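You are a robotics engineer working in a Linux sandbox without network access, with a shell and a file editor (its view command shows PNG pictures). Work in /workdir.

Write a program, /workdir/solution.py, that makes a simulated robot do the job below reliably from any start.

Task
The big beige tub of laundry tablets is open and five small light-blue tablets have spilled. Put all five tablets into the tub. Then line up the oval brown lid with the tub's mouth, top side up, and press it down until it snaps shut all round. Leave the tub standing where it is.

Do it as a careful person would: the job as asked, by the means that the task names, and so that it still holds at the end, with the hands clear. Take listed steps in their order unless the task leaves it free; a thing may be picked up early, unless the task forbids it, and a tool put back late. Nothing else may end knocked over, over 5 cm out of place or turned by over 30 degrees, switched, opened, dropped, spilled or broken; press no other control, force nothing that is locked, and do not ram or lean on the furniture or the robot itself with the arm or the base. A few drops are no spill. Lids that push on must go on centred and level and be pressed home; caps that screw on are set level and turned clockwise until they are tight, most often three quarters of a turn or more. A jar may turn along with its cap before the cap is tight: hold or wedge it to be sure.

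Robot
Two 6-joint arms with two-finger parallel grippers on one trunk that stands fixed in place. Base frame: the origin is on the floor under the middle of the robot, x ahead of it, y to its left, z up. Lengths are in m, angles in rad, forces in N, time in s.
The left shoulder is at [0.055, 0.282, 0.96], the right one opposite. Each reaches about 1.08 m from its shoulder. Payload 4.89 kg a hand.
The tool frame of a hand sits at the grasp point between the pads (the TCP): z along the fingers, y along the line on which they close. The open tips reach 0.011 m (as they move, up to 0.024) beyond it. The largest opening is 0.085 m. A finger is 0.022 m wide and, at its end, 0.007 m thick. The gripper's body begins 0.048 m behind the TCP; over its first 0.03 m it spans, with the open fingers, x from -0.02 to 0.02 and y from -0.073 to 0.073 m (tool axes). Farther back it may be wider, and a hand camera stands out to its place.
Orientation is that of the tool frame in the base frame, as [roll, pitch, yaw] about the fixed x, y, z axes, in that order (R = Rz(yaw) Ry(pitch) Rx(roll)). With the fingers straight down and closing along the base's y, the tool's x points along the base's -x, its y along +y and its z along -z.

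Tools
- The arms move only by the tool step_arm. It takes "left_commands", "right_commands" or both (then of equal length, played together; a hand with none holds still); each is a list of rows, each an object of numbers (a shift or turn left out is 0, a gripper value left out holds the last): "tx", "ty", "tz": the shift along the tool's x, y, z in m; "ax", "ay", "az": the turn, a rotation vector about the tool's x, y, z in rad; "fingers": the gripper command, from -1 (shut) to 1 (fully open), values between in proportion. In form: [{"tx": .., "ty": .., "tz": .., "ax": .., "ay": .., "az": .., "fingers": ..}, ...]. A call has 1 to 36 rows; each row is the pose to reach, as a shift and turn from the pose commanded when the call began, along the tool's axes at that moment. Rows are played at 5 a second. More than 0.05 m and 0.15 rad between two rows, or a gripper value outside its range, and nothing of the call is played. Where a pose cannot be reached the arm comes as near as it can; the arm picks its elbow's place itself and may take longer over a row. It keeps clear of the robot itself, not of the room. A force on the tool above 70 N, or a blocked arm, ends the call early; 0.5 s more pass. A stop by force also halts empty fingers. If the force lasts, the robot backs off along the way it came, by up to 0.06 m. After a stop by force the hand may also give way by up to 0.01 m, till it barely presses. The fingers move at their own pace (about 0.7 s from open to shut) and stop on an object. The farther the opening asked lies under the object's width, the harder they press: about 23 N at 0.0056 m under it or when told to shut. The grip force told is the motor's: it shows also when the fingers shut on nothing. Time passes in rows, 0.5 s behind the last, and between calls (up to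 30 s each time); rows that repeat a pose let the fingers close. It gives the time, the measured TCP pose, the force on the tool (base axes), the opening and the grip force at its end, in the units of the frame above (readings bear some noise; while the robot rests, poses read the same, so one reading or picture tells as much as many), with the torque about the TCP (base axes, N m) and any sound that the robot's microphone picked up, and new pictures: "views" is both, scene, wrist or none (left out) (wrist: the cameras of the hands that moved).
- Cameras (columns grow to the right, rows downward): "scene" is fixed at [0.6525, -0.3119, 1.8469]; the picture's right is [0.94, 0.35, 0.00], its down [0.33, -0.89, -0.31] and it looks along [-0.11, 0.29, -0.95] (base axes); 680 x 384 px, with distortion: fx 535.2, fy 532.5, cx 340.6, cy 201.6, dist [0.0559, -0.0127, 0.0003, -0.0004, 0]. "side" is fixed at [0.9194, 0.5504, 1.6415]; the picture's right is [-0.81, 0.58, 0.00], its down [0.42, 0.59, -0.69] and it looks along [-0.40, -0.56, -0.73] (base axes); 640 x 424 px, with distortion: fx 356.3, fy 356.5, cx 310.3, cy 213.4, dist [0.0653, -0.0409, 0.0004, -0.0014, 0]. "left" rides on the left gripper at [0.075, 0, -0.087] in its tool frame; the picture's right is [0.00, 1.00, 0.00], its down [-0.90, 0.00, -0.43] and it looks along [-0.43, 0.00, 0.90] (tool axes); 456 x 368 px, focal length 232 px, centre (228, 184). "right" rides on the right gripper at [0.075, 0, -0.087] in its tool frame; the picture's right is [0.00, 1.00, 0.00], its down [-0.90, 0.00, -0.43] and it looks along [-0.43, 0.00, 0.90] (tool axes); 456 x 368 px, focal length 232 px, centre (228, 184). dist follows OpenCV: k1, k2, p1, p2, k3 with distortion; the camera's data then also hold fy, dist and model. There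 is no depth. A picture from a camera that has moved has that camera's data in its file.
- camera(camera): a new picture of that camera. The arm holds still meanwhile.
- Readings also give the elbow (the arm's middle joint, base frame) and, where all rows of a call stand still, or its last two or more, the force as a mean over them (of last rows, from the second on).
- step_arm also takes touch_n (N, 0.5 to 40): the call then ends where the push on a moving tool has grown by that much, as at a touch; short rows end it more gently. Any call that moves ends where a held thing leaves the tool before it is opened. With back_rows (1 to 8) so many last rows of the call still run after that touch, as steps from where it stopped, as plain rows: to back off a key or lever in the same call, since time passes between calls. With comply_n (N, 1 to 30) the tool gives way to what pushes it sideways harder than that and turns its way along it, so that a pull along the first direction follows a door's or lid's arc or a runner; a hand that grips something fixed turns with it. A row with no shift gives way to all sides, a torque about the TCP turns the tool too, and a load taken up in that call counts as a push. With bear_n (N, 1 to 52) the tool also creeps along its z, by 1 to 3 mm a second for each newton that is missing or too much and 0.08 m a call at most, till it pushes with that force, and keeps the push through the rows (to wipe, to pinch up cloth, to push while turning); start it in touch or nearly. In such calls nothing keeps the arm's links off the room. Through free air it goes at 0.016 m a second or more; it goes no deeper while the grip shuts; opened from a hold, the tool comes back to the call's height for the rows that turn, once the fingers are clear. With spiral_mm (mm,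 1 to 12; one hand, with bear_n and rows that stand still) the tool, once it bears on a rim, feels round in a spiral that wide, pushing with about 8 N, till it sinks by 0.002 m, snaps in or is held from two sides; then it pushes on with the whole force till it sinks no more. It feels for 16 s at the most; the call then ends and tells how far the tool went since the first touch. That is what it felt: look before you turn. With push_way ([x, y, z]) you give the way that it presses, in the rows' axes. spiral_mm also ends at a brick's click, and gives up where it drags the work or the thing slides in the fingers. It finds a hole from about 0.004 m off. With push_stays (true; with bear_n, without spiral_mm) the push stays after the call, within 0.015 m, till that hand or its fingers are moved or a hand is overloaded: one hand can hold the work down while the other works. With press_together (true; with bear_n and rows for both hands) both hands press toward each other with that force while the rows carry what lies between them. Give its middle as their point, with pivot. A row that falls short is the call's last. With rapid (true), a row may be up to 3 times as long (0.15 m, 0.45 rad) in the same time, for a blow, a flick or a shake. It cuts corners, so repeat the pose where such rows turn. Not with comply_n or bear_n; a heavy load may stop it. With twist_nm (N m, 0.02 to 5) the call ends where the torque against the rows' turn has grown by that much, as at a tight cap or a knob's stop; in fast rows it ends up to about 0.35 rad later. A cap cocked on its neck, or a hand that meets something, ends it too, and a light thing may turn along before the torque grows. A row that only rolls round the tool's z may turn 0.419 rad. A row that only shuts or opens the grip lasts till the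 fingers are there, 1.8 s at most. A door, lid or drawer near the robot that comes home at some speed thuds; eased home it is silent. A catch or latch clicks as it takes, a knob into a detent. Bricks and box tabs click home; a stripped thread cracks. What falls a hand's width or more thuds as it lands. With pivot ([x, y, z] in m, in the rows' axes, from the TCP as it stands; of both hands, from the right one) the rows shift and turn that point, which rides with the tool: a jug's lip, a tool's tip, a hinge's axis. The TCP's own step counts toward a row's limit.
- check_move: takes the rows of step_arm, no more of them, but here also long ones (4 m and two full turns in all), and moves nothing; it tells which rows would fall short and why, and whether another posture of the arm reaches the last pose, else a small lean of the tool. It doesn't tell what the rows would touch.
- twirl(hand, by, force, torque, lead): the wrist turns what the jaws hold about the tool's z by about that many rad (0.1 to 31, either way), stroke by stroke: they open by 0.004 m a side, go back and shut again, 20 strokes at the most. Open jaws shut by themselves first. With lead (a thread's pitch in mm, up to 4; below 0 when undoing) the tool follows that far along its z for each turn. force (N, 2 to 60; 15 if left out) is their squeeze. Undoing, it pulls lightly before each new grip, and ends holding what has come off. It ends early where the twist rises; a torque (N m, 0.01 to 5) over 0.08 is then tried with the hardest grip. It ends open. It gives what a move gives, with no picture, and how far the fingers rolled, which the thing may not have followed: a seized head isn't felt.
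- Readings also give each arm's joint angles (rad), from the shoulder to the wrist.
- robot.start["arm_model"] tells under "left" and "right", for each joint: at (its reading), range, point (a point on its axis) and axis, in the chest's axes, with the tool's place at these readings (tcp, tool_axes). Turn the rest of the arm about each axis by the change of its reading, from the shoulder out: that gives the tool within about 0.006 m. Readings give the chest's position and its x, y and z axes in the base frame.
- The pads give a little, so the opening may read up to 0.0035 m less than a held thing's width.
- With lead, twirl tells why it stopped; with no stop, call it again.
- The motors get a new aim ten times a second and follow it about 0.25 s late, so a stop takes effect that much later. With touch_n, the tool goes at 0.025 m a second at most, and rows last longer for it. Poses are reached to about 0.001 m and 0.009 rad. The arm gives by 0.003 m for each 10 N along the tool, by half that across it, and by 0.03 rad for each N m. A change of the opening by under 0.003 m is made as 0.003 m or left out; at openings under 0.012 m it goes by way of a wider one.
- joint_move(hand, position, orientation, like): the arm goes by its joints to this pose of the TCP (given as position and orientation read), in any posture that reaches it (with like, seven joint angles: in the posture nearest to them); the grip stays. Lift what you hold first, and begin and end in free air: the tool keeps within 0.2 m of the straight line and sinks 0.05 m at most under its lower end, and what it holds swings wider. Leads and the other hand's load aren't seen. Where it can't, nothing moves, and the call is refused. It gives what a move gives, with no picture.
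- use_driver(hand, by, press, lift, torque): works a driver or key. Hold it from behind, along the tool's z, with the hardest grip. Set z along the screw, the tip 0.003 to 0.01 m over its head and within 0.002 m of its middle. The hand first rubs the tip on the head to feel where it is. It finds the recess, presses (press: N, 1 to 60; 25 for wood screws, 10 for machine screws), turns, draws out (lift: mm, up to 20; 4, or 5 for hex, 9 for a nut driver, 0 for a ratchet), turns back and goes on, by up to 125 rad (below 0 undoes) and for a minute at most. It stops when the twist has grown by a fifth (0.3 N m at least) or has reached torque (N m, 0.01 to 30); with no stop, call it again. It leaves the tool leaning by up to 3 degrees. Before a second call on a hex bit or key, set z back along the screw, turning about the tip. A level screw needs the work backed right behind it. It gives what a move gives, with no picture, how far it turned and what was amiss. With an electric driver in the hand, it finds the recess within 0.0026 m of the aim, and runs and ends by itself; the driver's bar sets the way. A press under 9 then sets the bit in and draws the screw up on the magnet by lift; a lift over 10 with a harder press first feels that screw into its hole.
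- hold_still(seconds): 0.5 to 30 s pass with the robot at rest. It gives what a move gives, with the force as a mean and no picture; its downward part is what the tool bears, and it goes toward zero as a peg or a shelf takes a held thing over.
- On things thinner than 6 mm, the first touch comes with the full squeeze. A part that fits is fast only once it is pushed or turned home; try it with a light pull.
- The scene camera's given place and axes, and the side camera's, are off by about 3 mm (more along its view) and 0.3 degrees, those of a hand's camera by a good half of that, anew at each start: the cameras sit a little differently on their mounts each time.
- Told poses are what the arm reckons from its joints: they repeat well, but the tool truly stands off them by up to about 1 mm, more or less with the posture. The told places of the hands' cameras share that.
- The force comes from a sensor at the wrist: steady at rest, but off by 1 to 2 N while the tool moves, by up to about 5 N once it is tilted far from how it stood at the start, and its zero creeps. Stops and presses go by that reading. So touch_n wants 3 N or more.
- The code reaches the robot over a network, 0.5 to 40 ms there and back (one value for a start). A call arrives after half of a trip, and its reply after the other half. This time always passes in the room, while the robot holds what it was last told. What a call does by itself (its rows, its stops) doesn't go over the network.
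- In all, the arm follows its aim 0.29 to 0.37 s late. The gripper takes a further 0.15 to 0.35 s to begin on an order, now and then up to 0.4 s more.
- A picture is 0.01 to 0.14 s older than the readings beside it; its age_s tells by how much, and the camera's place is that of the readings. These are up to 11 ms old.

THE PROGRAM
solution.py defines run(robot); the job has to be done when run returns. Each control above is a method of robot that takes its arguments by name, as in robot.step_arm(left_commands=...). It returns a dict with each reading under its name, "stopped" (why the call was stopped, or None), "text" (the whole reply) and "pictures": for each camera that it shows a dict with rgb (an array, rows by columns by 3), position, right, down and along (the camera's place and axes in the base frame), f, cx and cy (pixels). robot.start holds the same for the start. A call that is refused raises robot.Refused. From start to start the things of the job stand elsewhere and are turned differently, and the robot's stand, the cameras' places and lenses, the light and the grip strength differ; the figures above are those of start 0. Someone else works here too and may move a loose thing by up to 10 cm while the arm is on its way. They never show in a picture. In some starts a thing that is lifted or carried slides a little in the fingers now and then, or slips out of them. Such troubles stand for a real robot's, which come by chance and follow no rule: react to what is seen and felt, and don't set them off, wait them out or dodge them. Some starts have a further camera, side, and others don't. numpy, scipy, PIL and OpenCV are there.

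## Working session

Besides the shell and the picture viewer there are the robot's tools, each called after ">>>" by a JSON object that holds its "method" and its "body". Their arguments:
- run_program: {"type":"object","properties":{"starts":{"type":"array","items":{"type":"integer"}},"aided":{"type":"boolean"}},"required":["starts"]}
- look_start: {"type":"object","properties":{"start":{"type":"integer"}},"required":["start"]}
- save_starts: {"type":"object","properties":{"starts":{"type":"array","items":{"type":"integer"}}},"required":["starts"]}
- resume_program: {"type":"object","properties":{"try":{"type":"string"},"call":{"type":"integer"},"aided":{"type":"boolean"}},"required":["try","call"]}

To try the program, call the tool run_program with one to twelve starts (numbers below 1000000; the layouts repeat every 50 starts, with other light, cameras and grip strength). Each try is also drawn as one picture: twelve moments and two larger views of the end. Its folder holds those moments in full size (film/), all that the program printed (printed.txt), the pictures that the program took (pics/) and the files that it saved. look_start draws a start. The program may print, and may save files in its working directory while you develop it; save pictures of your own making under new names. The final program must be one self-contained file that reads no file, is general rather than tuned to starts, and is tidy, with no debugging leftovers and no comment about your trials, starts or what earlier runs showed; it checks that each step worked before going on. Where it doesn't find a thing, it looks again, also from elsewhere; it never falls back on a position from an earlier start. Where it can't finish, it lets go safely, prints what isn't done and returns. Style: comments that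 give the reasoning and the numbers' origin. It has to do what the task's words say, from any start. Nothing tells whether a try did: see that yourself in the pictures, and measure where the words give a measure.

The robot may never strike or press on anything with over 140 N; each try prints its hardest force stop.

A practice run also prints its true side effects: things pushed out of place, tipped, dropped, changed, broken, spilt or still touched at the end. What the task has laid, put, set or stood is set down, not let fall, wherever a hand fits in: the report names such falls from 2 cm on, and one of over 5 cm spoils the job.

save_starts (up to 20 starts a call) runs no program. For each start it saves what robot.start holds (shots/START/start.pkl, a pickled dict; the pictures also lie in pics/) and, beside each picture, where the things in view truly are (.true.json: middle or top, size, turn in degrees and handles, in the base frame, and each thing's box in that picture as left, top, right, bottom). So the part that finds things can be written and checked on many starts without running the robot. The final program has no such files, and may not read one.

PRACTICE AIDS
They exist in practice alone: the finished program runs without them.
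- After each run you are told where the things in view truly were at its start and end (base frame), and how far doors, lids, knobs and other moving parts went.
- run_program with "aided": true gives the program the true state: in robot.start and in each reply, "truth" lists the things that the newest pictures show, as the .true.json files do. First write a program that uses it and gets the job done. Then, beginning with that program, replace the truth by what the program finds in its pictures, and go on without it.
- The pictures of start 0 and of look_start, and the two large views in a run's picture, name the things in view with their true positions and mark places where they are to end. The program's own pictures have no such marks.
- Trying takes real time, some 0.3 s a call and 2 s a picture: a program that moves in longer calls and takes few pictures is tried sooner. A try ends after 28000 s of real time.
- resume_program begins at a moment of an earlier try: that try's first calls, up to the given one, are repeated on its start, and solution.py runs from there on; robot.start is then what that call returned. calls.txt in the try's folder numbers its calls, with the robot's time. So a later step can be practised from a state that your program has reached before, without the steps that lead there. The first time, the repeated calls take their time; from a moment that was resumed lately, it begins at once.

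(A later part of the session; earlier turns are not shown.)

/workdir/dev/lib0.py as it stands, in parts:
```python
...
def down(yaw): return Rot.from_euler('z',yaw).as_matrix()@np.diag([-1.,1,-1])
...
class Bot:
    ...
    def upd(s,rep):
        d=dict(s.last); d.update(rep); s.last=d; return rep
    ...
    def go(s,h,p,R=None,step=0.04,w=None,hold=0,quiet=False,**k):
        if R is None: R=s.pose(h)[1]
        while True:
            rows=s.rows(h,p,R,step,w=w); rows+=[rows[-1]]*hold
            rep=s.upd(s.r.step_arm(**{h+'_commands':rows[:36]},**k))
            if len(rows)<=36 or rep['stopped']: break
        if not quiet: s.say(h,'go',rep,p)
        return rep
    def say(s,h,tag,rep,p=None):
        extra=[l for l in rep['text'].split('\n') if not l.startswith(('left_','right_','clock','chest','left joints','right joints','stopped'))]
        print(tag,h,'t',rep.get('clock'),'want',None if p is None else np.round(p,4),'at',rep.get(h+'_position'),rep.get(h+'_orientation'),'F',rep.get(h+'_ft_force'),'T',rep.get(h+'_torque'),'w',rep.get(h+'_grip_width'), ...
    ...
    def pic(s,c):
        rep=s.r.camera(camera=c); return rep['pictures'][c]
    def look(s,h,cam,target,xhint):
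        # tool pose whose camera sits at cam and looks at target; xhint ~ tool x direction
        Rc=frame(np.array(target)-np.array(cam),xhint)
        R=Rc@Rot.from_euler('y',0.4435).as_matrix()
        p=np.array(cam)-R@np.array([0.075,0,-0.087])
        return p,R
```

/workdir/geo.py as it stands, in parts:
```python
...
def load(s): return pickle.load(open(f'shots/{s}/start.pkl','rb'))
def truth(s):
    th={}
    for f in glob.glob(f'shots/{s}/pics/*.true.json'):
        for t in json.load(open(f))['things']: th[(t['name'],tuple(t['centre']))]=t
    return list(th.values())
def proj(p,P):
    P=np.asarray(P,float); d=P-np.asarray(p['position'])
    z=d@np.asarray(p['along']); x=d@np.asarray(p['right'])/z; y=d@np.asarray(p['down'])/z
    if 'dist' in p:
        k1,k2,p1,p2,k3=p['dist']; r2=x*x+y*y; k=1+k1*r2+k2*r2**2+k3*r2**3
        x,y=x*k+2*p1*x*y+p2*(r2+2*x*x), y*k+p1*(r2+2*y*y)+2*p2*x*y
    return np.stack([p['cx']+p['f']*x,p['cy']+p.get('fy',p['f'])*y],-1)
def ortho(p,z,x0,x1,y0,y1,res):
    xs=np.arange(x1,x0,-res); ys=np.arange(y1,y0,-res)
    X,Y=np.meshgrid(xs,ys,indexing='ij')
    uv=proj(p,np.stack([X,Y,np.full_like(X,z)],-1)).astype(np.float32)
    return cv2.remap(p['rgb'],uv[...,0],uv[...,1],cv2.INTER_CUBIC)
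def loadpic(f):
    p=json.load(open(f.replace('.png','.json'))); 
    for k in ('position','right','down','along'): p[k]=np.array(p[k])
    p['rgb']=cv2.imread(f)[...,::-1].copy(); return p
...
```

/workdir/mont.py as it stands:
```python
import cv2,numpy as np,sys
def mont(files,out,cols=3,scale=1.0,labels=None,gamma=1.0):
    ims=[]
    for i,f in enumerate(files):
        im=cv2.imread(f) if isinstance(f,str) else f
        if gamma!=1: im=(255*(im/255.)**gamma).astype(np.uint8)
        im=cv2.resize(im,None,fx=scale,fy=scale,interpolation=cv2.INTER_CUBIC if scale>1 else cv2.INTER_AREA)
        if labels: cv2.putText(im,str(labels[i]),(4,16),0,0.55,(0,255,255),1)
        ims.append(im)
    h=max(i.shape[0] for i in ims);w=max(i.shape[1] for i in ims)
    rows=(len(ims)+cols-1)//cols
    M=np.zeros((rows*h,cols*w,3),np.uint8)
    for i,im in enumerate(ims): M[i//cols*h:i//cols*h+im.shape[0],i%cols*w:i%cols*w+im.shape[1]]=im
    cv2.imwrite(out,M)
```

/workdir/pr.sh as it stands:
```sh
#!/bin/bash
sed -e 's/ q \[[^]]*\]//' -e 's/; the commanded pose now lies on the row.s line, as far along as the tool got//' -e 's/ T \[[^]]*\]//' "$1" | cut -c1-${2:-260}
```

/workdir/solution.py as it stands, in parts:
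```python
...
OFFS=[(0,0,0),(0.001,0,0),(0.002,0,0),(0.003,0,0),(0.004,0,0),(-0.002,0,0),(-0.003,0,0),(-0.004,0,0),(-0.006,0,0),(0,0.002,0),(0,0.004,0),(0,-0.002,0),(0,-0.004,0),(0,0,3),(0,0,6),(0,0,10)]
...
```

>>> {"method": "resume_program", "body": {"try": "runs/007_start0", "call": 38, "aided": true}}

```text
start 0: the program ran to its end; ended at 152 s after 65 calls; force stops 0; side effects: none; picture: runs/009_start0/film.png
truly, at the start (base frame, m): laundry tablet middle [0.817, 0.263, 0.775], turned -114.0 degrees; laundry tablet tub middle [0.62, -0.024, 0.872], turned 91.0 degrees; laundry tablet middle [0.695, 0.197, 0.775], turned 148.0 degrees; laundry tablet middle [0.669, 0.276, 0.775], turned 91.0 degrees; laundry tablet middle [0.834, 0.05, 0.775], turned 40.0 degrees; laundry tablet middle [0.632, 0.156, 0.775], turned 103.0 degrees
truly, at the end (base frame, m): laundry tablet middle [0.817, 0.263, 0.775], turned -114.0 degrees; laundry tablet tub middle [0.62, -0.014, 0.872], turned 92.0 degrees; laundry tablet middle [0.629, 0.288, 0.775], turned 26.0 degrees; laundry tablet middle [0.834, 0.05, 0.775], turned 40.0 degrees; laundry tablet middle [0.632, 0.156, 0.775], turned 103.0 degrees; tablet tub lid middle [0.62, -0.014, 0.99], turned -88.0 degrees; ironing board middle [0.694, -0.186, 0.743], turned -90.0 degrees; clothes peg jaw middle [0.704, -0.374, 0.771], turned to -0.0 degrees (shut 0.0, open 18.0); iron dial middle [0.956, -0.031, 0.821], turned to 180.0 degrees (shut 0.0, open 180.0); clothes peg middle [0.707, -0.382, 0.771], turned 35.0 degrees; clothes peg jaw middle [0.718, -0.39, 0.781], turned to -0.0 degrees (shut 0.0, open 18.0); clothes peg middle [0.712, -0.389, 0.771], turned -145.0 degrees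; clothes peg middle [0.714, -0.398, 0.781], turned -13.0 degrees; clothes peg jaw middle [0.787, -0.369, 0.771], turned to -0.0 degrees (shut 0.0, open 18.0); clothes peg jaw middle [0.715, -0.398, 0.771], turned to -0.0 degrees (shut 0.0, open 18.0); cordless iron middle [0.957, -0.031, 0.858], turned 21.0 degrees
truly, parts that move: clothes peg jaw turns from 0 (shut) to 18 (open) degrees: -0 at the start, -0 to -0 on the way, -0 at the end; iron dial turns from 0 (shut) to 180 (open) degrees: 180 at the start, 180 to 180 on the way, 180 at the end; clothes peg jaw turns from 0 (shut) to 18 (open) degrees: -0 at the start, -0 to -0 on the way, -0 at the end; iron box flap turns from 0 (shut) to 150 (open) degrees: 11.9 at the start, 11.9 to 11.9 on the way, 11.9 at the end; clothes peg jaw turns from 0 (shut) to 18 (open) degrees: -0 at the start, -0 to -0 on the way, -0 at the end; clothes peg jaw turns from 0 (shut) to 18 (open) degrees: -0 at the start, -0 to -0 on the way, -0 at the end
14, 0.99], -89.0, 0, [0.98, 1.0])]
touch [0.6159, -0.0888, 0.9848] [0.3, -0.1, 0.1] 0.0704 []  [([0.62, -0.014, 0.872], 92.0, 0, [0.766, 0.978]), ([0.619, -0.014, 0.99], -89.0, 0, [0.98, 1.0])]
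--- 0 0.002 0
hover [0.6213, -0.0865, 0.9998] [0.0, 0.1, -1.1] 0.0704 []  [([0.62, -0.014, 0.872], 92.0, 0, [0.766, 0.978]), ([0.619, -0.014, 0.99], -89.0, 0, [0.98, 1.0])]
touch [0.6215, -0.0873, 0.9854] [-0.6, 0.3, -0.6] 0.0704 []  [([0.62, -0.014, 0.872], 92.0, 0, [0.766, 0.978]), ([0.619, -0.014, 0.99], -89.0, 0, [0.98, 1.0])]
--- 0 0.004 0
hover [0.6208, -0.0851, 0.9995] [0.0, -0.3, -1.4] 0.0704 []  [([0.62, -0.014, 0.872], 92.0, 0, [0.766, 0.978]), ([0.619, -0.014, 0.99], -89.0, 0, [0.98, 1.0])]
touch [0.6218, -0.0852, 0.9853] [0.1, -0.7, -0.6] 0.0704 []  [([0.62, -0.014, 0.872], 92.0, 0, [0.766, 0.978]), ([0.62, -0.014, 0.99], -88.0, 0, [0.98, 1.0])]
--- 0 -0.002 0
hover [0.6211, -0.0903, 1.0] [0.6, 0.3, -0.9] 0.0704 []  [([0.62, -0.014, 0.872], 92.0, 0, [0.766, 0.978]), ([0.62, -0.014, 0.99], -88.0, 0, [0.98, 1.0])]
touch [0.6217, -0.0908, 0.9851] [-0.1, -0.4, -0.3] 0.0704 []  [([0.62, -0.014, 0.872], 92.0, 0, [0.766, 0.978]), ([0.62, -0.014, 0.99], -88.0, 0, [0.98, 1.0])]
--- 0 -0.004 0
hover [0.622, -0.0938, 1.0] [0.1, -0.1, -0.7] 0.0704 []  [([0.62, -0.014, 0.872], 92.0, 0, [0.766, 0.978]), ([0.62, -0.014, 0.99], -88.0, 0, [0.98, 1.0])]
touch [0.6214, -0.0928, 0.985] [0.2, 0.4, 0.0] 0.0704 []  [([0.62, -0.014, 0.872], 92.0, 0, [0.766, 0.978]), ([0.62, -0.014, 0.99], -88.0, 0, [0.98, 1.0])]
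--- 0 0 3
hover [0.6246, -0.0891, 1.0002] [0.0, -0.1, -1.1] 0.0704 []  [([0.62, -0.014, 0.872], 92.0, 0, [0.766, 0.978]), ([0.62, -0.014, 0.99], -88.0, 0, [0.98, 1.0])]
touch [0.6246, -0.0888, 0.985] [0.5, 0.4, -0.7] 0.0704 []  [([0.62, -0.014, 0.872], 92.0, 0, [0.766, 0.978]), ([0.62, -0.014, 0.99], -88.0, 0, [0.98, 1.0])]
--- 0 0 6
hover [0.6285, -0.0881, 0.9996] [-0.3, -1.2, -2.0] 0.0704 []  [([0.62, -0.014, 0.872], 92.0, 0, [0.766, 0.978]), ([0.62, -0.014, 0.99], -88.0, 0, [0.98, 1.0])]
touch [0.6285, -0.0888, 0.985] [-0.5, -0.5, -0.9] 0.0704 []  [([0.62, -0.014, 0.872], 92.0, 0, [0.766, 0.978]), ([0.62, -0.014, 0.99], -88.0, 0, [0.98, 1.0])]
--- 0 0 10
hover [0.6324, -0.0882, 0.9998] [0.4, -0.4, -1.4] 0.0704 []  [([0.62, -0.014, 0.872], 92.0, 0, [0.766, 0.978]), ([0.62, -0.014, 0.99], -88.0, 0, [0.98, 1.0])]
touch [0.6325, -0.0874, 0.9853] [0.0, -0.2, -0.2] 0.0704 []  [([0.62, -0.014, 0.872], 92.0, 0, [0.766, 0.978]), ([0.62, -0.014, 0.99], -88.0, 0, [0.98, 1.0])]
```

```bash
cd /workdir; ./pr.sh runs/009_start0/printed.txt | head -24
```

```text
--- 0 0 0
hover [0.621, -0.0886, 1.0003] [0.5, 0.1, -0.8] 0.0789 []  [([0.62, -0.024, 0.872], 91.0, 0, [0.766, 0.978]), ([0.621, -0.024, 0.996], -89.0, 0, [0.985, 1.006])]
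touch [0.6213, -0.0889, 0.994] [0.2, -0.4, 0.3] 0.0784 [] stopped in row 9 (right hand): the force on the to [([0.621, -0.024, 0.872], 91.0, 0, [0.766, 0.978]), ([0.621, -0.023, 0.99], -89.0, 0, [0.98, 1.0])]
--- 0.001 0 0
hover [0.623, -0.0894, 0.9997] [0.1, 0.5, -1.6] 0.0784 []  [([0.621, -0.024, 0.872], 91.0, 0, [0.766, 0.978]), ([0.623, -0.024, 0.995], -89.0, 1, [0.984, 1.006])]
touch [0.6223, -0.0892, 0.9931] [0.6, -0.5, -1.3] 0.0607 [] stopped in row 7 (right hand): the held thing left [([0.62, -0.015, 0.872], 93.0, 0, [0.766, 0.979]), ([0.62, -0.014, 0.991], -86.0, 2, [0.979, 1.003])]
--- 0.002 0 0
hover [0.6234, -0.0887, 0.9999] [-0.4, -0.8, -1.0] 0.0704 []  [([0.62, -0.014, 0.872], 92.0, 0, [0.766, 0.978]), ([0.62, -0.014, 0.99], -86.0, 0, [0.98, 1.0])]
touch [0.6238, -0.0891, 0.9853] [0.5, 0.0, -1.1] 0.0704 []  [([0.62, -0.014, 0.872], 92.0, 0, [0.766, 0.978]), ([0.62, -0.014, 0.99], -86.0, 0, [0.98, 1.0])]
--- 0.003 0 0
hover [0.6236, -0.0893, 1.0] [0.3, 0.0, -1.2] 0.0704 []  [([0.62, -0.014, 0.872], 92.0, 0, [0.766, 0.978]), ([0.62, -0.014, 0.99], -86.0, 0, [0.98, 1.0])]
touch [0.6246, -0.0887, 0.9848] [1.0, -0.7, 0.1] 0.0704 []  [([0.62, -0.014, 0.872], 92.0, 0, [0.766, 0.978]), ([0.62, -0.014, 0.99], -86.0, 0, [0.98, 1.0])]
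--- 0.004 0 0
hover [0.6259, -0.0891, 0.9999] [0.0, 0.0, -1.2] 0.0704 []  [([0.62, -0.014, 0.872], 92.0, 0, [0.766, 0.978]), ([0.62, -0.014, 0.99], -86.0, 0, [0.98, 1.0])]
touch [0.6257, -0.0891, 0.985] [0.3, 0.0, -0.6] 0.0704 []  [([0.62, -0.014, 0.872], 92.0, 0, [0.766, 0.978]), ([0.62, -0.014, 0.99], -86.0, 0, [0.98, 1.0])]
--- -0.002 0 0
hover [0.6188, -0.0892, 0.9998] [0.6, 0.0, -1.5] 0.0704 []  [([0.62, -0.014, 0.872], 92.0, 0, [0.766, 0.978]), ([0.62, -0.014, 0.99], -86.0, 0, [0.98, 1.0])]
touch [0.6197, -0.0886, 0.9853] [-0.2, -0.7, -0.3] 0.0704 []  [([0.62, -0.014, 0.872], 92.0, 0, [0.766, 0.978]), ([0.62, -0.014, 0.99], -86.0, 0, [0.98, 1.0])]
--- -0.003 0 0
hover [0.619, -0.0889, 0.9996] [0.0, -0.2, -1.4] 0.0704 []  [([0.62, -0.014, 0.872], 92.0, 0, [0.766, 0.978]), ([0.62, -0.014, 0.99], -86.0, 0, [0.98, 1.0])]
touch [0.6183, -0.0894, 0.9855] [-0.4, 0.0, -0.2] 0.0704 []  [([0.62, -0.014, 0.872], 92.0, 0, [0.766, 0.978]), ([0.62, -0.014, 0.99], -86.0, 0, [0.98, 1.0])]
--- -0.004 0 0
hover [0.6172, -0.0884, 0.9997] [0.8, -0.4, -1.6] 0.0704 []  [([0.62, -0.014, 0.872], 92.0, 0, [0.766, 0.978]), ([0.619, -0.014, 0.99], -86.0, 0, [0.98, 1.0])]
touch [0.6176, -0.0895, 0.9849] [0.0, 0.1, -0.6] 0.0704 []  [([0.62, -0.014, 0.872], 92.0, 0, [0.766, 0.978]), ([0.619, -0.014, 0.99], -87.0, 0, [0.98, 1.0])]
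```

```bash
cd /workdir; cat > dev/e4.py <<'E'
def tr(rep,key):
    return [t for t in rep.get('truth',[]) if t['name']==key][0]
def run(robot):
    b=Bot(robot); b.upd(robot.hold_still(seconds=0.5))
    def state():
        rep=robot.camera(camera='side'); l=tr(rep,'tablet tub lid'); t=tr(rep,'laundry tablet tub')
        return l,t
    def sh(tag):
        l,t=state(); print(tag,'lid-tub mm',np.round((np.array(l['centre'])-t['centre'])[:2]*1000),'dyaw',(l['yaw']-t['yaw']+90)%180-90,'tilt',l['tilt'],l['foot_top_z'],'tub',t['centre'][:2],'w',b.last['right_grip_width'],'z',b.last['right_position'][2]); return l,t
    robot.camera(camera='right')
    for dx,dy,da in OFFS:
        l,t=state(); tub=np.array(t['centre'][:2])
        R=down(np.radians(t['yaw']-180+da))
        P=tub-0.0645*R[:2,0]+[dx,dy]
        print('---',dx,dy,da)
        b.go('right',[*P,1.005],R,step=0.005,hold=2,quiet=True)
        b.go('right',[*P,0.996],R,step=0.002,hold=2,quiet=True); sh('low  ')
        b.go('right',[*P,0.996],R,w=0.085,hold=8,quiet=True); l,t=sh('open ')
        R=down(np.radians(l['yaw'])); P=np.array(l['centre'][:2])-0.0645*R[:2,0]
        z=l['foot_top_z'][0]+0.0145
        b.go('right',[*P,z],R,step=0.002,hold=2,quiet=True)
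        b.go('right',[*P,z],R,w=0.072,hold=8,quiet=True)
        b.go('right',[*P,1.005],R,step=0.002,hold=1,quiet=True); sh('up   ')
    b.go('right',[*P,0.996],R,step=0.002,hold=2,quiet=True)
    b.go('right',[*P,0.996],R,w=0.085,hold=8,quiet=True)
    b.go('right',[*P,1.08],R,quiet=True)
    b.go('right',[0.5,-0.15,1.2],down(0),quiet=True)
    G=np.array([0.55,0.25,1.15])
    b.go('left',G,down(0),w=0.04,quiet=True)
    p,R=b.look('right',(0.55,-0.07,1.24),G+[0,0,0.09],(0,0,-1))
    b.say('right','jm',b.upd(robot.joint_move(hand='right',position=list(p),orientation=list(Rot.from_matrix(R).as_euler('xyz')))))
    b.pic('right')
    for a in (0.8,1.57):
        b.go('left',G,down(a),quiet=True); b.pic('right'); print(b.last['left_position'],b.last['left_orientation'],b.last['left_joint angles'])
E
(cat dev/lib0.py; echo "OFFS=[(0.002,0,0),(0.003,0,0),(-0.003,0,0),(0.004,0,0),(0,0.003,0),(0,-0.004,0),(0,0.006,0),(0,0,4),(0,0,7),(0,0,11),(0,0,0)]"; cat dev/e4.py) > solution.py
```

```text
(no output)
```

>>> {"method": "resume_program", "body": {"try": "runs/007_start0", "call": 38, "aided": true}}

```text
start 0: the program ran to its end; ended at 219 s after 123 calls; force stops 0; side effects: none; picture: runs/010_start0/film.png
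truly, at the start (base frame, m): laundry tablet middle [0.817, 0.263, 0.775], turned -114.0 degrees; laundry tablet tub middle [0.62, -0.024, 0.872], turned 91.0 degrees; laundry tablet middle [0.695, 0.197, 0.775], turned 148.0 degrees; laundry tablet middle [0.669, 0.276, 0.775], turned 91.0 degrees; laundry tablet middle [0.834, 0.05, 0.775], turned 40.0 degrees; laundry tablet middle [0.632, 0.156, 0.775], turned 103.0 degrees
truly, at the end (base frame, m): laundry tablet middle [0.817, 0.263, 0.775], turned -114.0 degrees; laundry tablet tub middle [0.62, -0.024, 0.872], turned 91.0 degrees; laundry tablet middle [0.629, 0.288, 0.775], turned 26.0 degrees; laundry tablet middle [0.834, 0.05, 0.775], turned 40.0 degrees; laundry tablet middle [0.632, 0.156, 0.775], turned 103.0 degrees; tablet tub lid middle [0.62, -0.024, 0.99], turned -87.0 degrees
truly, parts that move: clothes peg jaw turns from 0 (shut) to 18 (open) degrees: -0 at the start, -0 to -0 on the way, -0 at the end; iron dial turns from 0 (shut) to 180 (open) degrees: 180 at the start, 180 to 180 on the way, 180 at the end; clothes peg jaw turns from 0 (shut) to 18 (open) degrees: -0 at the start, -0 to -0 on the way, -0 at the end; iron box flap turns from 0 (shut) to 150 (open) degrees: 11.9 at the start, 11.9 to 11.9 on the way, 11.9 at the end; clothes peg jaw turns from 0 (shut) to 18 (open) degrees: -0 at the start, -0 to -0 on the way, -0 at the end; clothes peg jaw turns from 0 (shut) to 18 (open) degrees: -0 at the start, -0 to -0 on the way, -0 at the end
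9962
up    lid-tub mm [5. 2.] dyaw 1.0 tilt 0 [0.99, 1.01] tub [0.62, -0.024] w 0.0796 z 1.0049
--- 0 0.003 0
low   lid-tub mm [1. 3.] dyaw 0.0 tilt 0 [0.981, 1.002] tub [0.62, -0.024] w 0.0796 z 0.9963
open  lid-tub mm [1. 4.] dyaw 0.0 tilt 0 [0.978, 0.998] tub [0.62, -0.024] w 0.0851 z 0.9963
up    lid-tub mm [2. 4.] dyaw 0.0 tilt 0 [0.991, 1.011] tub [0.62, -0.024] w 0.0791 z 1.0054
--- 0 -0.004 0
low   lid-tub mm [ 1. -4.] dyaw 0.0 tilt 0 [0.981, 1.002] tub [0.62, -0.024] w 0.0791 z 0.9964
open  lid-tub mm [ 1. -3.] dyaw 0.0 tilt 0 [0.978, 0.998] tub [0.62, -0.024] w 0.0851 z 0.9956
up    lid-tub mm [ 2. -3.] dyaw 1.0 tilt 0 [0.99, 1.01] tub [0.62, -0.024] w 0.0791 z 1.0052
--- 0 0.006 0
low   lid-tub mm [0. 6.] dyaw 1.0 tilt 0 [0.981, 1.001] tub [0.62, -0.024] w 0.0791 z 0.9953
open  lid-tub mm [0. 7.] dyaw 1.0 tilt 0 [0.978, 0.998] tub [0.62, -0.024] w 0.0851 z 0.9964
up    lid-tub mm [0. 7.] dyaw 1.0 tilt 0 [0.989, 1.01] tub [0.62, -0.024] w 0.0796 z 1.0044
--- 0 0 4
low   lid-tub mm [1. 0.] dyaw 4.0 tilt 0 [0.98, 1.001] tub [0.62, -0.024] w 0.0796 z 0.9955
open  lid-tub mm [0. 0.] dyaw 5.0 tilt 0 [0.98, 1.0] tub [0.62, -0.024] w 0.0851 z 0.9964
up    lid-tub mm [0. 0.] dyaw 6.0 tilt 0 [0.99, 1.01] tub [0.62, -0.024] w 0.0796 z 1.005
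--- 0 0 7
low   lid-tub mm [0. 0.] dyaw 8.0 tilt 0 [0.98, 1.001] tub [0.62, -0.024] w 0.0796 z 0.9957
open  lid-tub mm [0. 0.] dyaw 8.0 tilt 0 [0.98, 1.0] tub [0.62, -0.024] w 0.0851 z 0.9966
up    lid-tub mm [0. 0.] dyaw 9.0 tilt 1 [0.988, 1.01] tub [0.62, -0.024] w 0.0791 z 1.0047
--- 0 0 11
low   lid-tub mm [0. 0.] dyaw 11.0 tilt 1 [0.979, 1.001] tub [0.62, -0.024] w 0.0791 z 0.9962
open  lid-tub mm [0. 0.] dyaw 11.0 tilt 0 [0.98, 1.0] tub [0.62, -0.024] w 0.0851 z 0.9961
up    lid-tub mm [-1.  0.] dyaw 12.0 tilt 0 [0.99, 1.011] tub [0.62, -0.024] w 0.0791 z 1.0051
--- 0 0 0
low   lid-tub mm [0. 1.] dyaw 1.0 tilt 0 [0.981, 1.003] tub [0.62, -0.024] w 0.0791 z 0.9962
open  lid-tub mm [0. 0.] dyaw 1.0 tilt 0 [0.98, 1.0] tub [0.62, -0.024] w 0.0851 z 0.9963
up    lid-tub mm [0. 0.] dyaw 2.0 tilt 0 [0.989, 1.011] tub [0.62, -0.024] w 0.0791 z 1.0048
jm right t 215.3 want None at [0.5499, 0.0399, 1.2702] [-3.136, 1.124, -1.564] F [1.6, 2.7, -1.5] T [-0.01, 0.11, 0.19] w 0.0851 0.1 q [0.211, 0.115, 0.0, 1.574, 2.1, 0.49, -1.117] stop None []
[0.5509, 0.25, 1.15] [-3.14, 0.0, -2.342] [0.072, 0.023, 0.0, 1.529, 1.553, 1.569, 0.873]
[0.5496, 0.2504, 1.1501] [3.141, 0.0, -1.569] [0.072, 0.019, 0.0, 1.532, 1.553, 1.571, 1.646]
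```

```bash
cd /workdir; ./pr.sh runs/010_start0/printed.txt | head -16; python3 -c "
from geo import *
import glob
from mont import *
fs=sorted(glob.glob('runs/010_start0/pics/*right.png'))[-3:]
ims=[]
G=np.array([0.55,0.25,1.15])
from scipy.spatial.transform import Rotation as Rot
for f,a in zip(fs,(0,0.8,1.57)):
    p=loadpic(f); R=Rot.from_euler('z',a).as_matrix()@np.diag([-1.,1,-1])
    o=cv2.resize(p['rgb'][...,::-1],None,fx=3,fy=3,interpolation=cv2.INTER_CUBIC); o=(255*(o/255.)**0.55).astype(np.uint8)
    for u in np.arange(-0.12,0.121,0.02):
        for z in np.arange(-0.28,0.021,0.02):
            q=(u,0,z) if a<1 else (0,u,z)
            uv=(proj(p,G+R@np.array(q))+0.5)*3; cv2.circle(o,(int(uv[0]),int(uv[1])),2,(0,0,255) if abs(u)<1e-6 and abs(z)<1e-6 else (0,255,0),-1)
    ims.append(cv2.rotate(o[:1000,330:1030],cv2.ROTATE_180))
mont(ims,'v/a.png',3,0.85)
"
```

```text
--- 0.002 0 0
low   lid-tub mm [3. 0.] dyaw 0.0 tilt 1 [0.979, 1.002] tub [0.62, -0.024] w 0.0789 z 0.9956
open  lid-tub mm [3. 1.] dyaw 0.0 tilt 0 [0.978, 0.998] tub [0.62, -0.024] w 0.0851 z 0.9956
up    lid-tub mm [3. 2.] dyaw 1.0 tilt 0 [0.988, 1.009] tub [0.62, -0.024] w 0.0784 z 1.004
--- 0.003 0 0
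low   lid-tub mm [3. 1.] dyaw 1.0 tilt 0 [0.979, 1.001] tub [0.62, -0.024] w 0.0784 z 0.9959
open  lid-tub mm [3. 2.] dyaw 1.0 tilt 0 [0.978, 0.998] tub [0.62, -0.024] w 0.0851 z 0.996
up    lid-tub mm [4. 1.] dyaw 1.0 tilt 1 [0.989, 1.011] tub [0.62, -0.024] w 0.0796 z 1.005
--- -0.003 0 0
low   lid-tub mm [-2.  0.] dyaw 0.0 tilt 0 [0.98, 1.001] tub [0.62, -0.024] w 0.0796 z 0.9957
open  lid-tub mm [-2.  1.] dyaw 0.0 tilt 0 [0.98, 1.0] tub [0.62, -0.024] w 0.0851 z 0.9957
up    lid-tub mm [-2.  1.] dyaw 0.0 tilt 0 [0.989, 1.009] tub [0.62, -0.024] w 0.0789 z 1.0042
--- 0.004 0 0
low   lid-tub mm [4. 1.] dyaw 1.0 tilt 0 [0.98, 1.001] tub [0.62, -0.024] w 0.0789 z 0.9962
open  lid-tub mm [4. 2.] dyaw 1.0 tilt 0 [0.978, 0.998] tub [0.62, -0.024] w 0.0851 z 0.9962
up    lid-tub mm [5. 2.] dyaw 1.0 tilt 0 [0.99, 1.01] tub [0.62, -0.024] w 0.0796 z 1.0049
```

View /workdir/v/a.png

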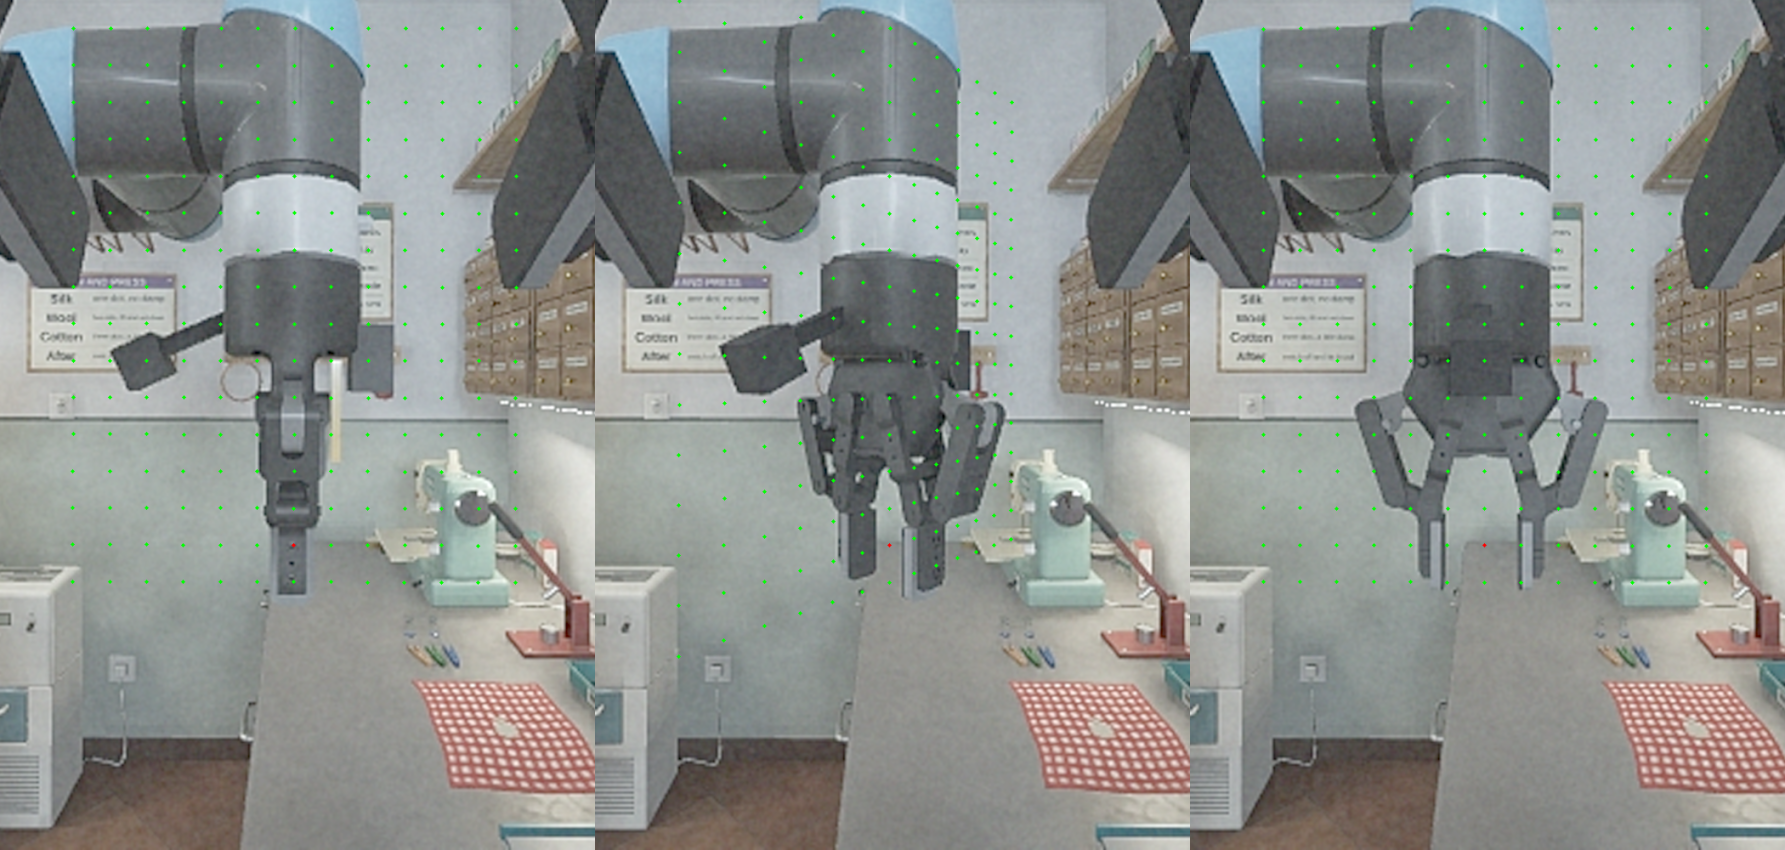

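```bash
cd /workdir; cat > col.py <<'E'
from geo import *
from mont import *
# lid by simple template, to anchor the room for statistics
def sup_mask(a,b,n,yaw,res,half):
    g=np.arange(-half,half+1)*res; X,Y=np.meshgrid(-g,-g,indexing='ij')
    u=X*np.cos(yaw)+Y*np.sin(yaw); v=-X*np.sin(yaw)+Y*np.cos(yaw)
    return (abs(u/a)**n+abs(v/b)**n)**(1/n)
L={}
for s in range(50):
    p=load(s)['pictures']['scene']; res=0.002
    o=ortho(p,0.774,0.5,0.95,-0.5,0.0,res).astype(np.float32)+2
    red=np.log(o[...,0]/o[...,2]); red[o.sum(-1)<8]=0
    r=sup_mask(0.074,0.05,2.7,np.pi/2,res,50); k=(r<0.95)/(r<0.95).sum()-((r>1.05)&(r<1.3))/((r>1.05)&(r<1.3)).sum()
    sc=cv2.filter2D(np.clip(red,-0.1,0.35),-1,k.astype(np.float32)); i,j=np.unravel_index(sc.argmax(),sc.shape)
    L[s]=(round(0.95-i*res,3),round(-j*res,3))
print(L); pickle.dump(L,open('lids.pkl','wb'))
acc=[]
for s in range(50):
    p=load(s)['pictures']['scene']; x,y=L[s]
    o=ortho(p,0.766,x-0.25,x+0.5,y-0.55,y+0.85,0.001).astype(np.float32); o[o.sum(-1)<1]=np.nan
    o/=np.nanmedian(o[330:600,350:900].reshape(-1,3),0); acc.append(o.astype(np.float16))
m=np.nanmedian(np.array(acc[:30]),0).astype(np.float32); m=np.clip(np.nan_to_num(m)*190,0,255).astype(np.uint8)[...,::-1].copy()
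for i in range(0,750,50): cv2.putText(m,'%.2f'%(0.5-i/1000),(0,i+4),0,0.4,(0,255,255)); cv2.line(m,(40,i),(50,i),(0,255,255))
for j in range(50,1400,100): cv2.putText(m,'%.2f'%(0.85-j/1000),(j-15,745),0,0.4,(0,255,255)); cv2.line(m,(j,720),(j,730),(0,255,255))
cv2.imwrite('v/a.png',m)
for cam in ('scene','left','right','side'):
  T=[];Ld=[];B=[]
  for s in range(50):
    p=load(s)['pictures'][cam]; x,y=L[s]
    o=ortho(p,0.766,x-0.1,x+0.19,y-0.05,y+0.55,0.004).reshape(-1,3).astype(float); o=o[o.sum(-1)>0]
    ref=np.median(o[o.sum(-1)>np.percentile(o.sum(-1),40)],0); B.append(ref)
    def at(P):
        u=proj(p,P).round().astype(int)
        if 2<u[0]<p['rgb'].shape[1]-2 and 2<u[1]<p['rgb'].shape[0]-2: return np.log((p['rgb'][u[1]-1:u[1]+2,u[0]-1:u[0]+2].reshape(-1,3).mean(0)+1)/ref)
    T+=[at(np.array(t['centre'])+[0,0,0.009]) for t in truth(s) if t['name']=='laundry tablet']; Ld.append(at([x-0.02,y,0.786]))
  f=lambda A:np.array([[a.mean(),a[0]-a[2],a[1]-(a[0]+a[2])/2] for a in A if a is not None])
  print(cam,'ref',np.percentile(B,[0,50,100],axis=0).round().tolist()); print(' tab lum,red,green',np.percentile(f(T),[5,25,50,75,95],axis=0).T.round(2).tolist()); print(' lid',np.percentile(f(Ld),[5,25,50,75,95],axis=0).T.round(2).tolist())
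E
python3 col.py 2>&1 | grep -v Warn
```

```text
{0: (np.float64(0.646), np.float64(-0.242)), 1: (np.float64(0.698), np.float64(-0.294)), 2: (np.float64(0.654), np.float64(-0.206)), 3: (np.float64(0.698), np.float64(-0.246)), 4: (np.float64(0.754), np.float64(-0.194)), 5: (np.float64(0.698), np.float64(-0.25)), 6: (np.float64(0.698), np.float64(-0.304)), 7: (np.float64(0.692), np.float64(-0.294)), 8: (np.float64(0.7), np.float64(-0.298)), 9: (np.float64(0.652), np.float64(-0.248)), 10: (np.float64(0.7), np.float64(-0.248)), 11: (np.float64(0.748), np.float64(-0.254)), 12: (np.float64(0.75), np.float64(-0.242)), 13: (np.float64(0.698), np.float64(-0.302)), 14: (np.float64(0.706), np.float64(-0.296)), 15: (np.float64(0.7), np.float64(-0.246)), 16: (np.float64(0.708), np.float64(-0.302)), 17: (np.float64(0.648), np.float64(-0.248)), 18: (np.float64(0.644), np.float64(-0.256)), 19: (np.float64(0.652), np.float64(-0.254)), 20: (np.float64(0.702), np.float64(-0.198)), 21: (np.float64(0.748), np.float64(-0.252)), 22: (np.float64(0.698), np.float64(-0.194)), 23: (np.float64(0.7), np.float64(-0.198)), 24: (np.float64(0.706), np.float64(-0.238)), 25: (np.float64(0.648), np.float64(-0.292)), 26: (np.float64(0.696), np.float64(-0.244)), 27: (np.float64(0.702), np.float64(-0.296)), 28: (np.float64(0.702), np.float64(-0.254)), 29: (np.float64(0.746), np.float64(-0.254)), 30: (np.float64(0.702), np.float64(-0.252)), 31: (np.float64(0.698), np.float64(-0.2)), 32: (np.float64(0.698), np.float64(-0.294)), 33: (np.float64(0.7), np.float64(-0.248)), 34: (np.float64(0.648), np.float64(-0.254)), 35: (np.float64(0.652), np.float64(-0.25)), 36: (np.float64(0.75), np.float64(-0.292)), 37: (np.float64(0.704), np.float64(-0.252)), 38: (np.float64(0.704), np.float64(-0.254)), 39: (np.float64(0.746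), np.float64(-0.196)), 40: (np.float64(0.704), np.float64(-0.244)), 41: (np.float64(0.646), np.float64(-0.202)), 42: (np.float64(0.702), np.float64(-0.3)), 43: (np.float64(0.744), np.float64(-0.202)), 44: (np.float64(0.7), np.float64(-0.188)), 45: (np.float64(0.654), np.float64(-0.2)), 46: (np.float64(0.7), np.float64(-0.3)), 47: (np.float64(0.652), np.float64(-0.244)), 48: (np.float64(0.744), np.float64(-0.252)), 49: (np.float64(0.75), np.float64(-0.244))}
Traceback (most recent call last):
  File "/workdir/col.py", line 22, in <module>
    m=np.nanmedian(np.array(acc[:30]),0).astype(np.float32); m=np.clip(np.nan_to_num(m)*190,0,255).astype(np.uint8)[...,::-1].copy()
                   ~~~~~~~~^^^^^^^^^^
ValueError: setting an array element with a sequence. The requested array has an inhomogeneous shape after 1 dimensions. The detected shape was (30,) + inhomogeneous part.
```

View /workdir/v/a.png

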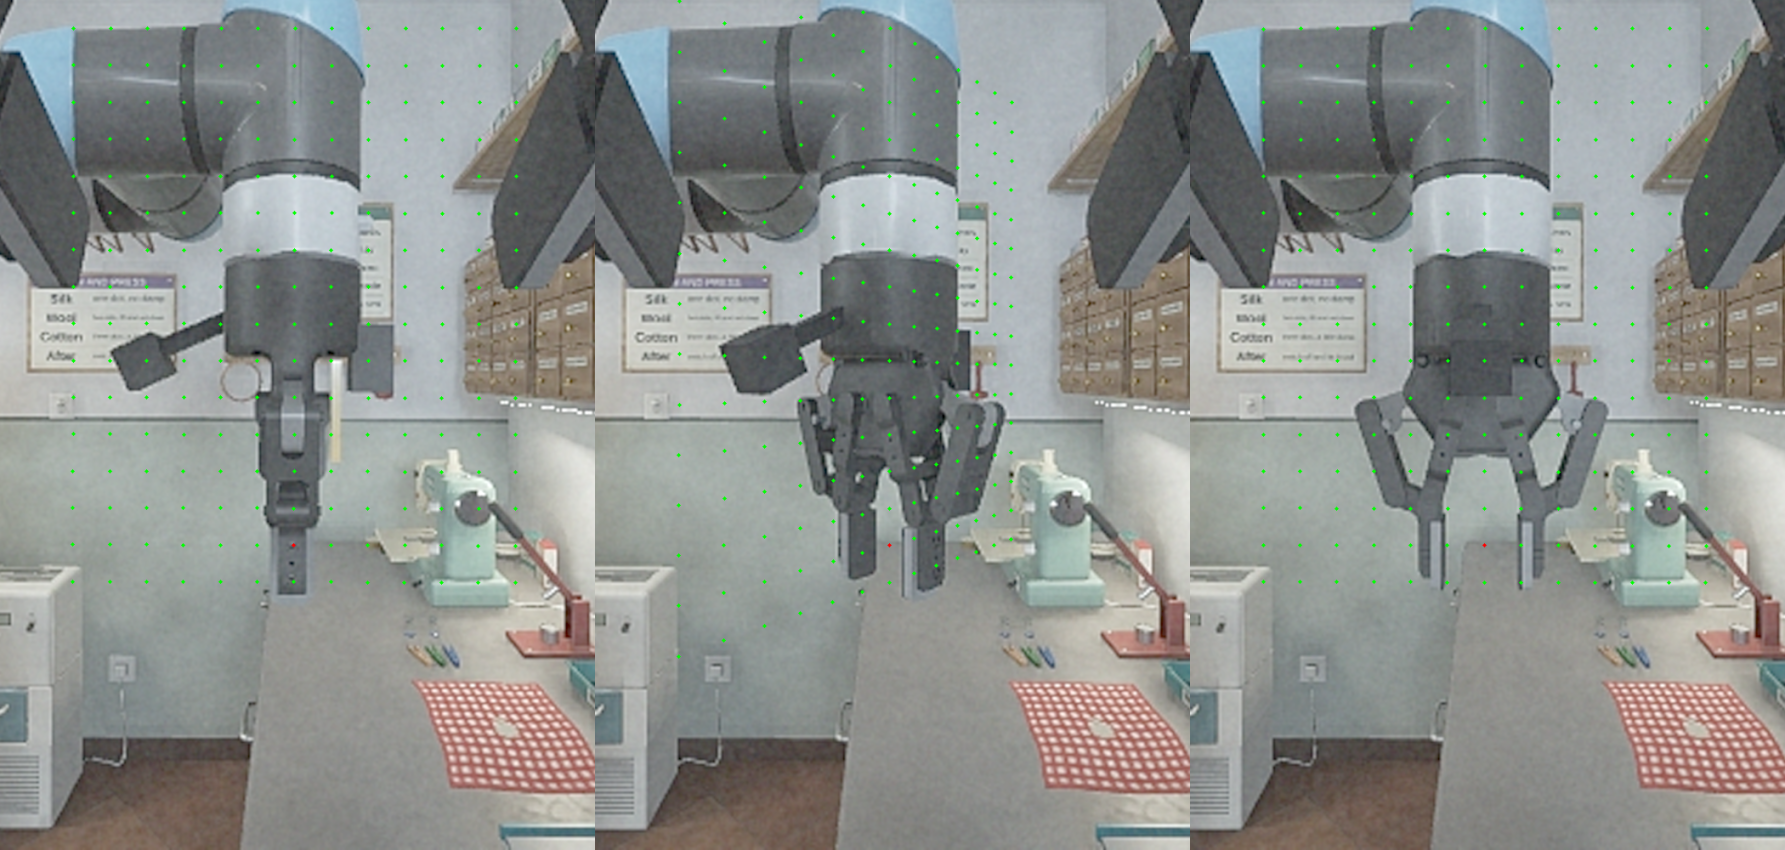

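```bash
cd /workdir; sed -i 's/L\[s\]=(round(0.95-i\*res,3),round(-j\*res,3))/L[s]=(float(round((0.95-i*res)*20)\/20),float(round(-j*res*20)\/20))/; s/^print(L); //; s/y+0.85,0.001).astype/y+0.85,0.001)[:750,:1400].astype/' col.py; python3 col.py 2>&1 | grep -v Warn
```

```text
scene ref [[67.0, 69.0, 72.0], [123.0, 122.0, 124.0], [163.0, 159.0, 162.0]]
 tab lum,red,green [[-0.38, -0.3, -0.18, -0.08, -0.02], [-0.49, -0.46, -0.44, -0.4, -0.35], [0.11, 0.12, 0.13, 0.13, 0.14]]
 lid [[-0.73, -0.67, -0.63, -0.59, -0.51], [0.37, 0.41, 0.44, 0.47, 0.51], [-0.06, -0.04, -0.04, -0.04, -0.02]]
left ref [[102.0, 100.0, 90.0], [124.0, 119.0, 116.0], [152.0, 148.0, 148.0]]
 tab lum,red,green [[-0.34, -0.23, -0.11, -0.04, 0.04], [-0.55, -0.51, -0.48, -0.45, -0.39], [0.1, 0.11, 0.11, 0.12, 0.13]]
 lid [[-0.51, -0.45, -0.42, -0.33, -0.02], [0.11, 0.16, 0.25, 0.28, 0.3], [-0.07, -0.06, -0.05, -0.04, -0.01]]
right ref [[97.0, 98.0, 95.0], [132.0, 130.0, 128.0], [160.0, 161.0, 161.0]]
 tab lum,red,green [[-1.06, -0.65, -0.32, -0.13, -0.07], [-0.5, -0.46, -0.4, -0.04, 0.14], [-0.01, 0.02, 0.1, 0.12, 0.13]]
 lid [[-0.73, -0.71, -0.67, -0.66, -0.61], [0.37, 0.41, 0.43, 0.44, 0.47], [-0.06, -0.05, -0.05, -0.04, -0.03]]
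side ref [[100.0, 94.0, 89.0], [118.0, 118.0, 116.0], [151.0, 145.0, 138.0]]
 tab lum,red,green [[-0.31, -0.22, -0.13, -0.01, 0.07], [-0.53, -0.49, -0.46, -0.43, -0.38], [0.1, 0.12, 0.12, 0.13, 0.14]]
 lid [[-0.76, -0.6, -0.34, 0.04, 0.38], [-0.04, 0.08, 0.27, 0.36, 0.53], [-0.06, -0.05, -0.04, -0.03, 0.05]]
```

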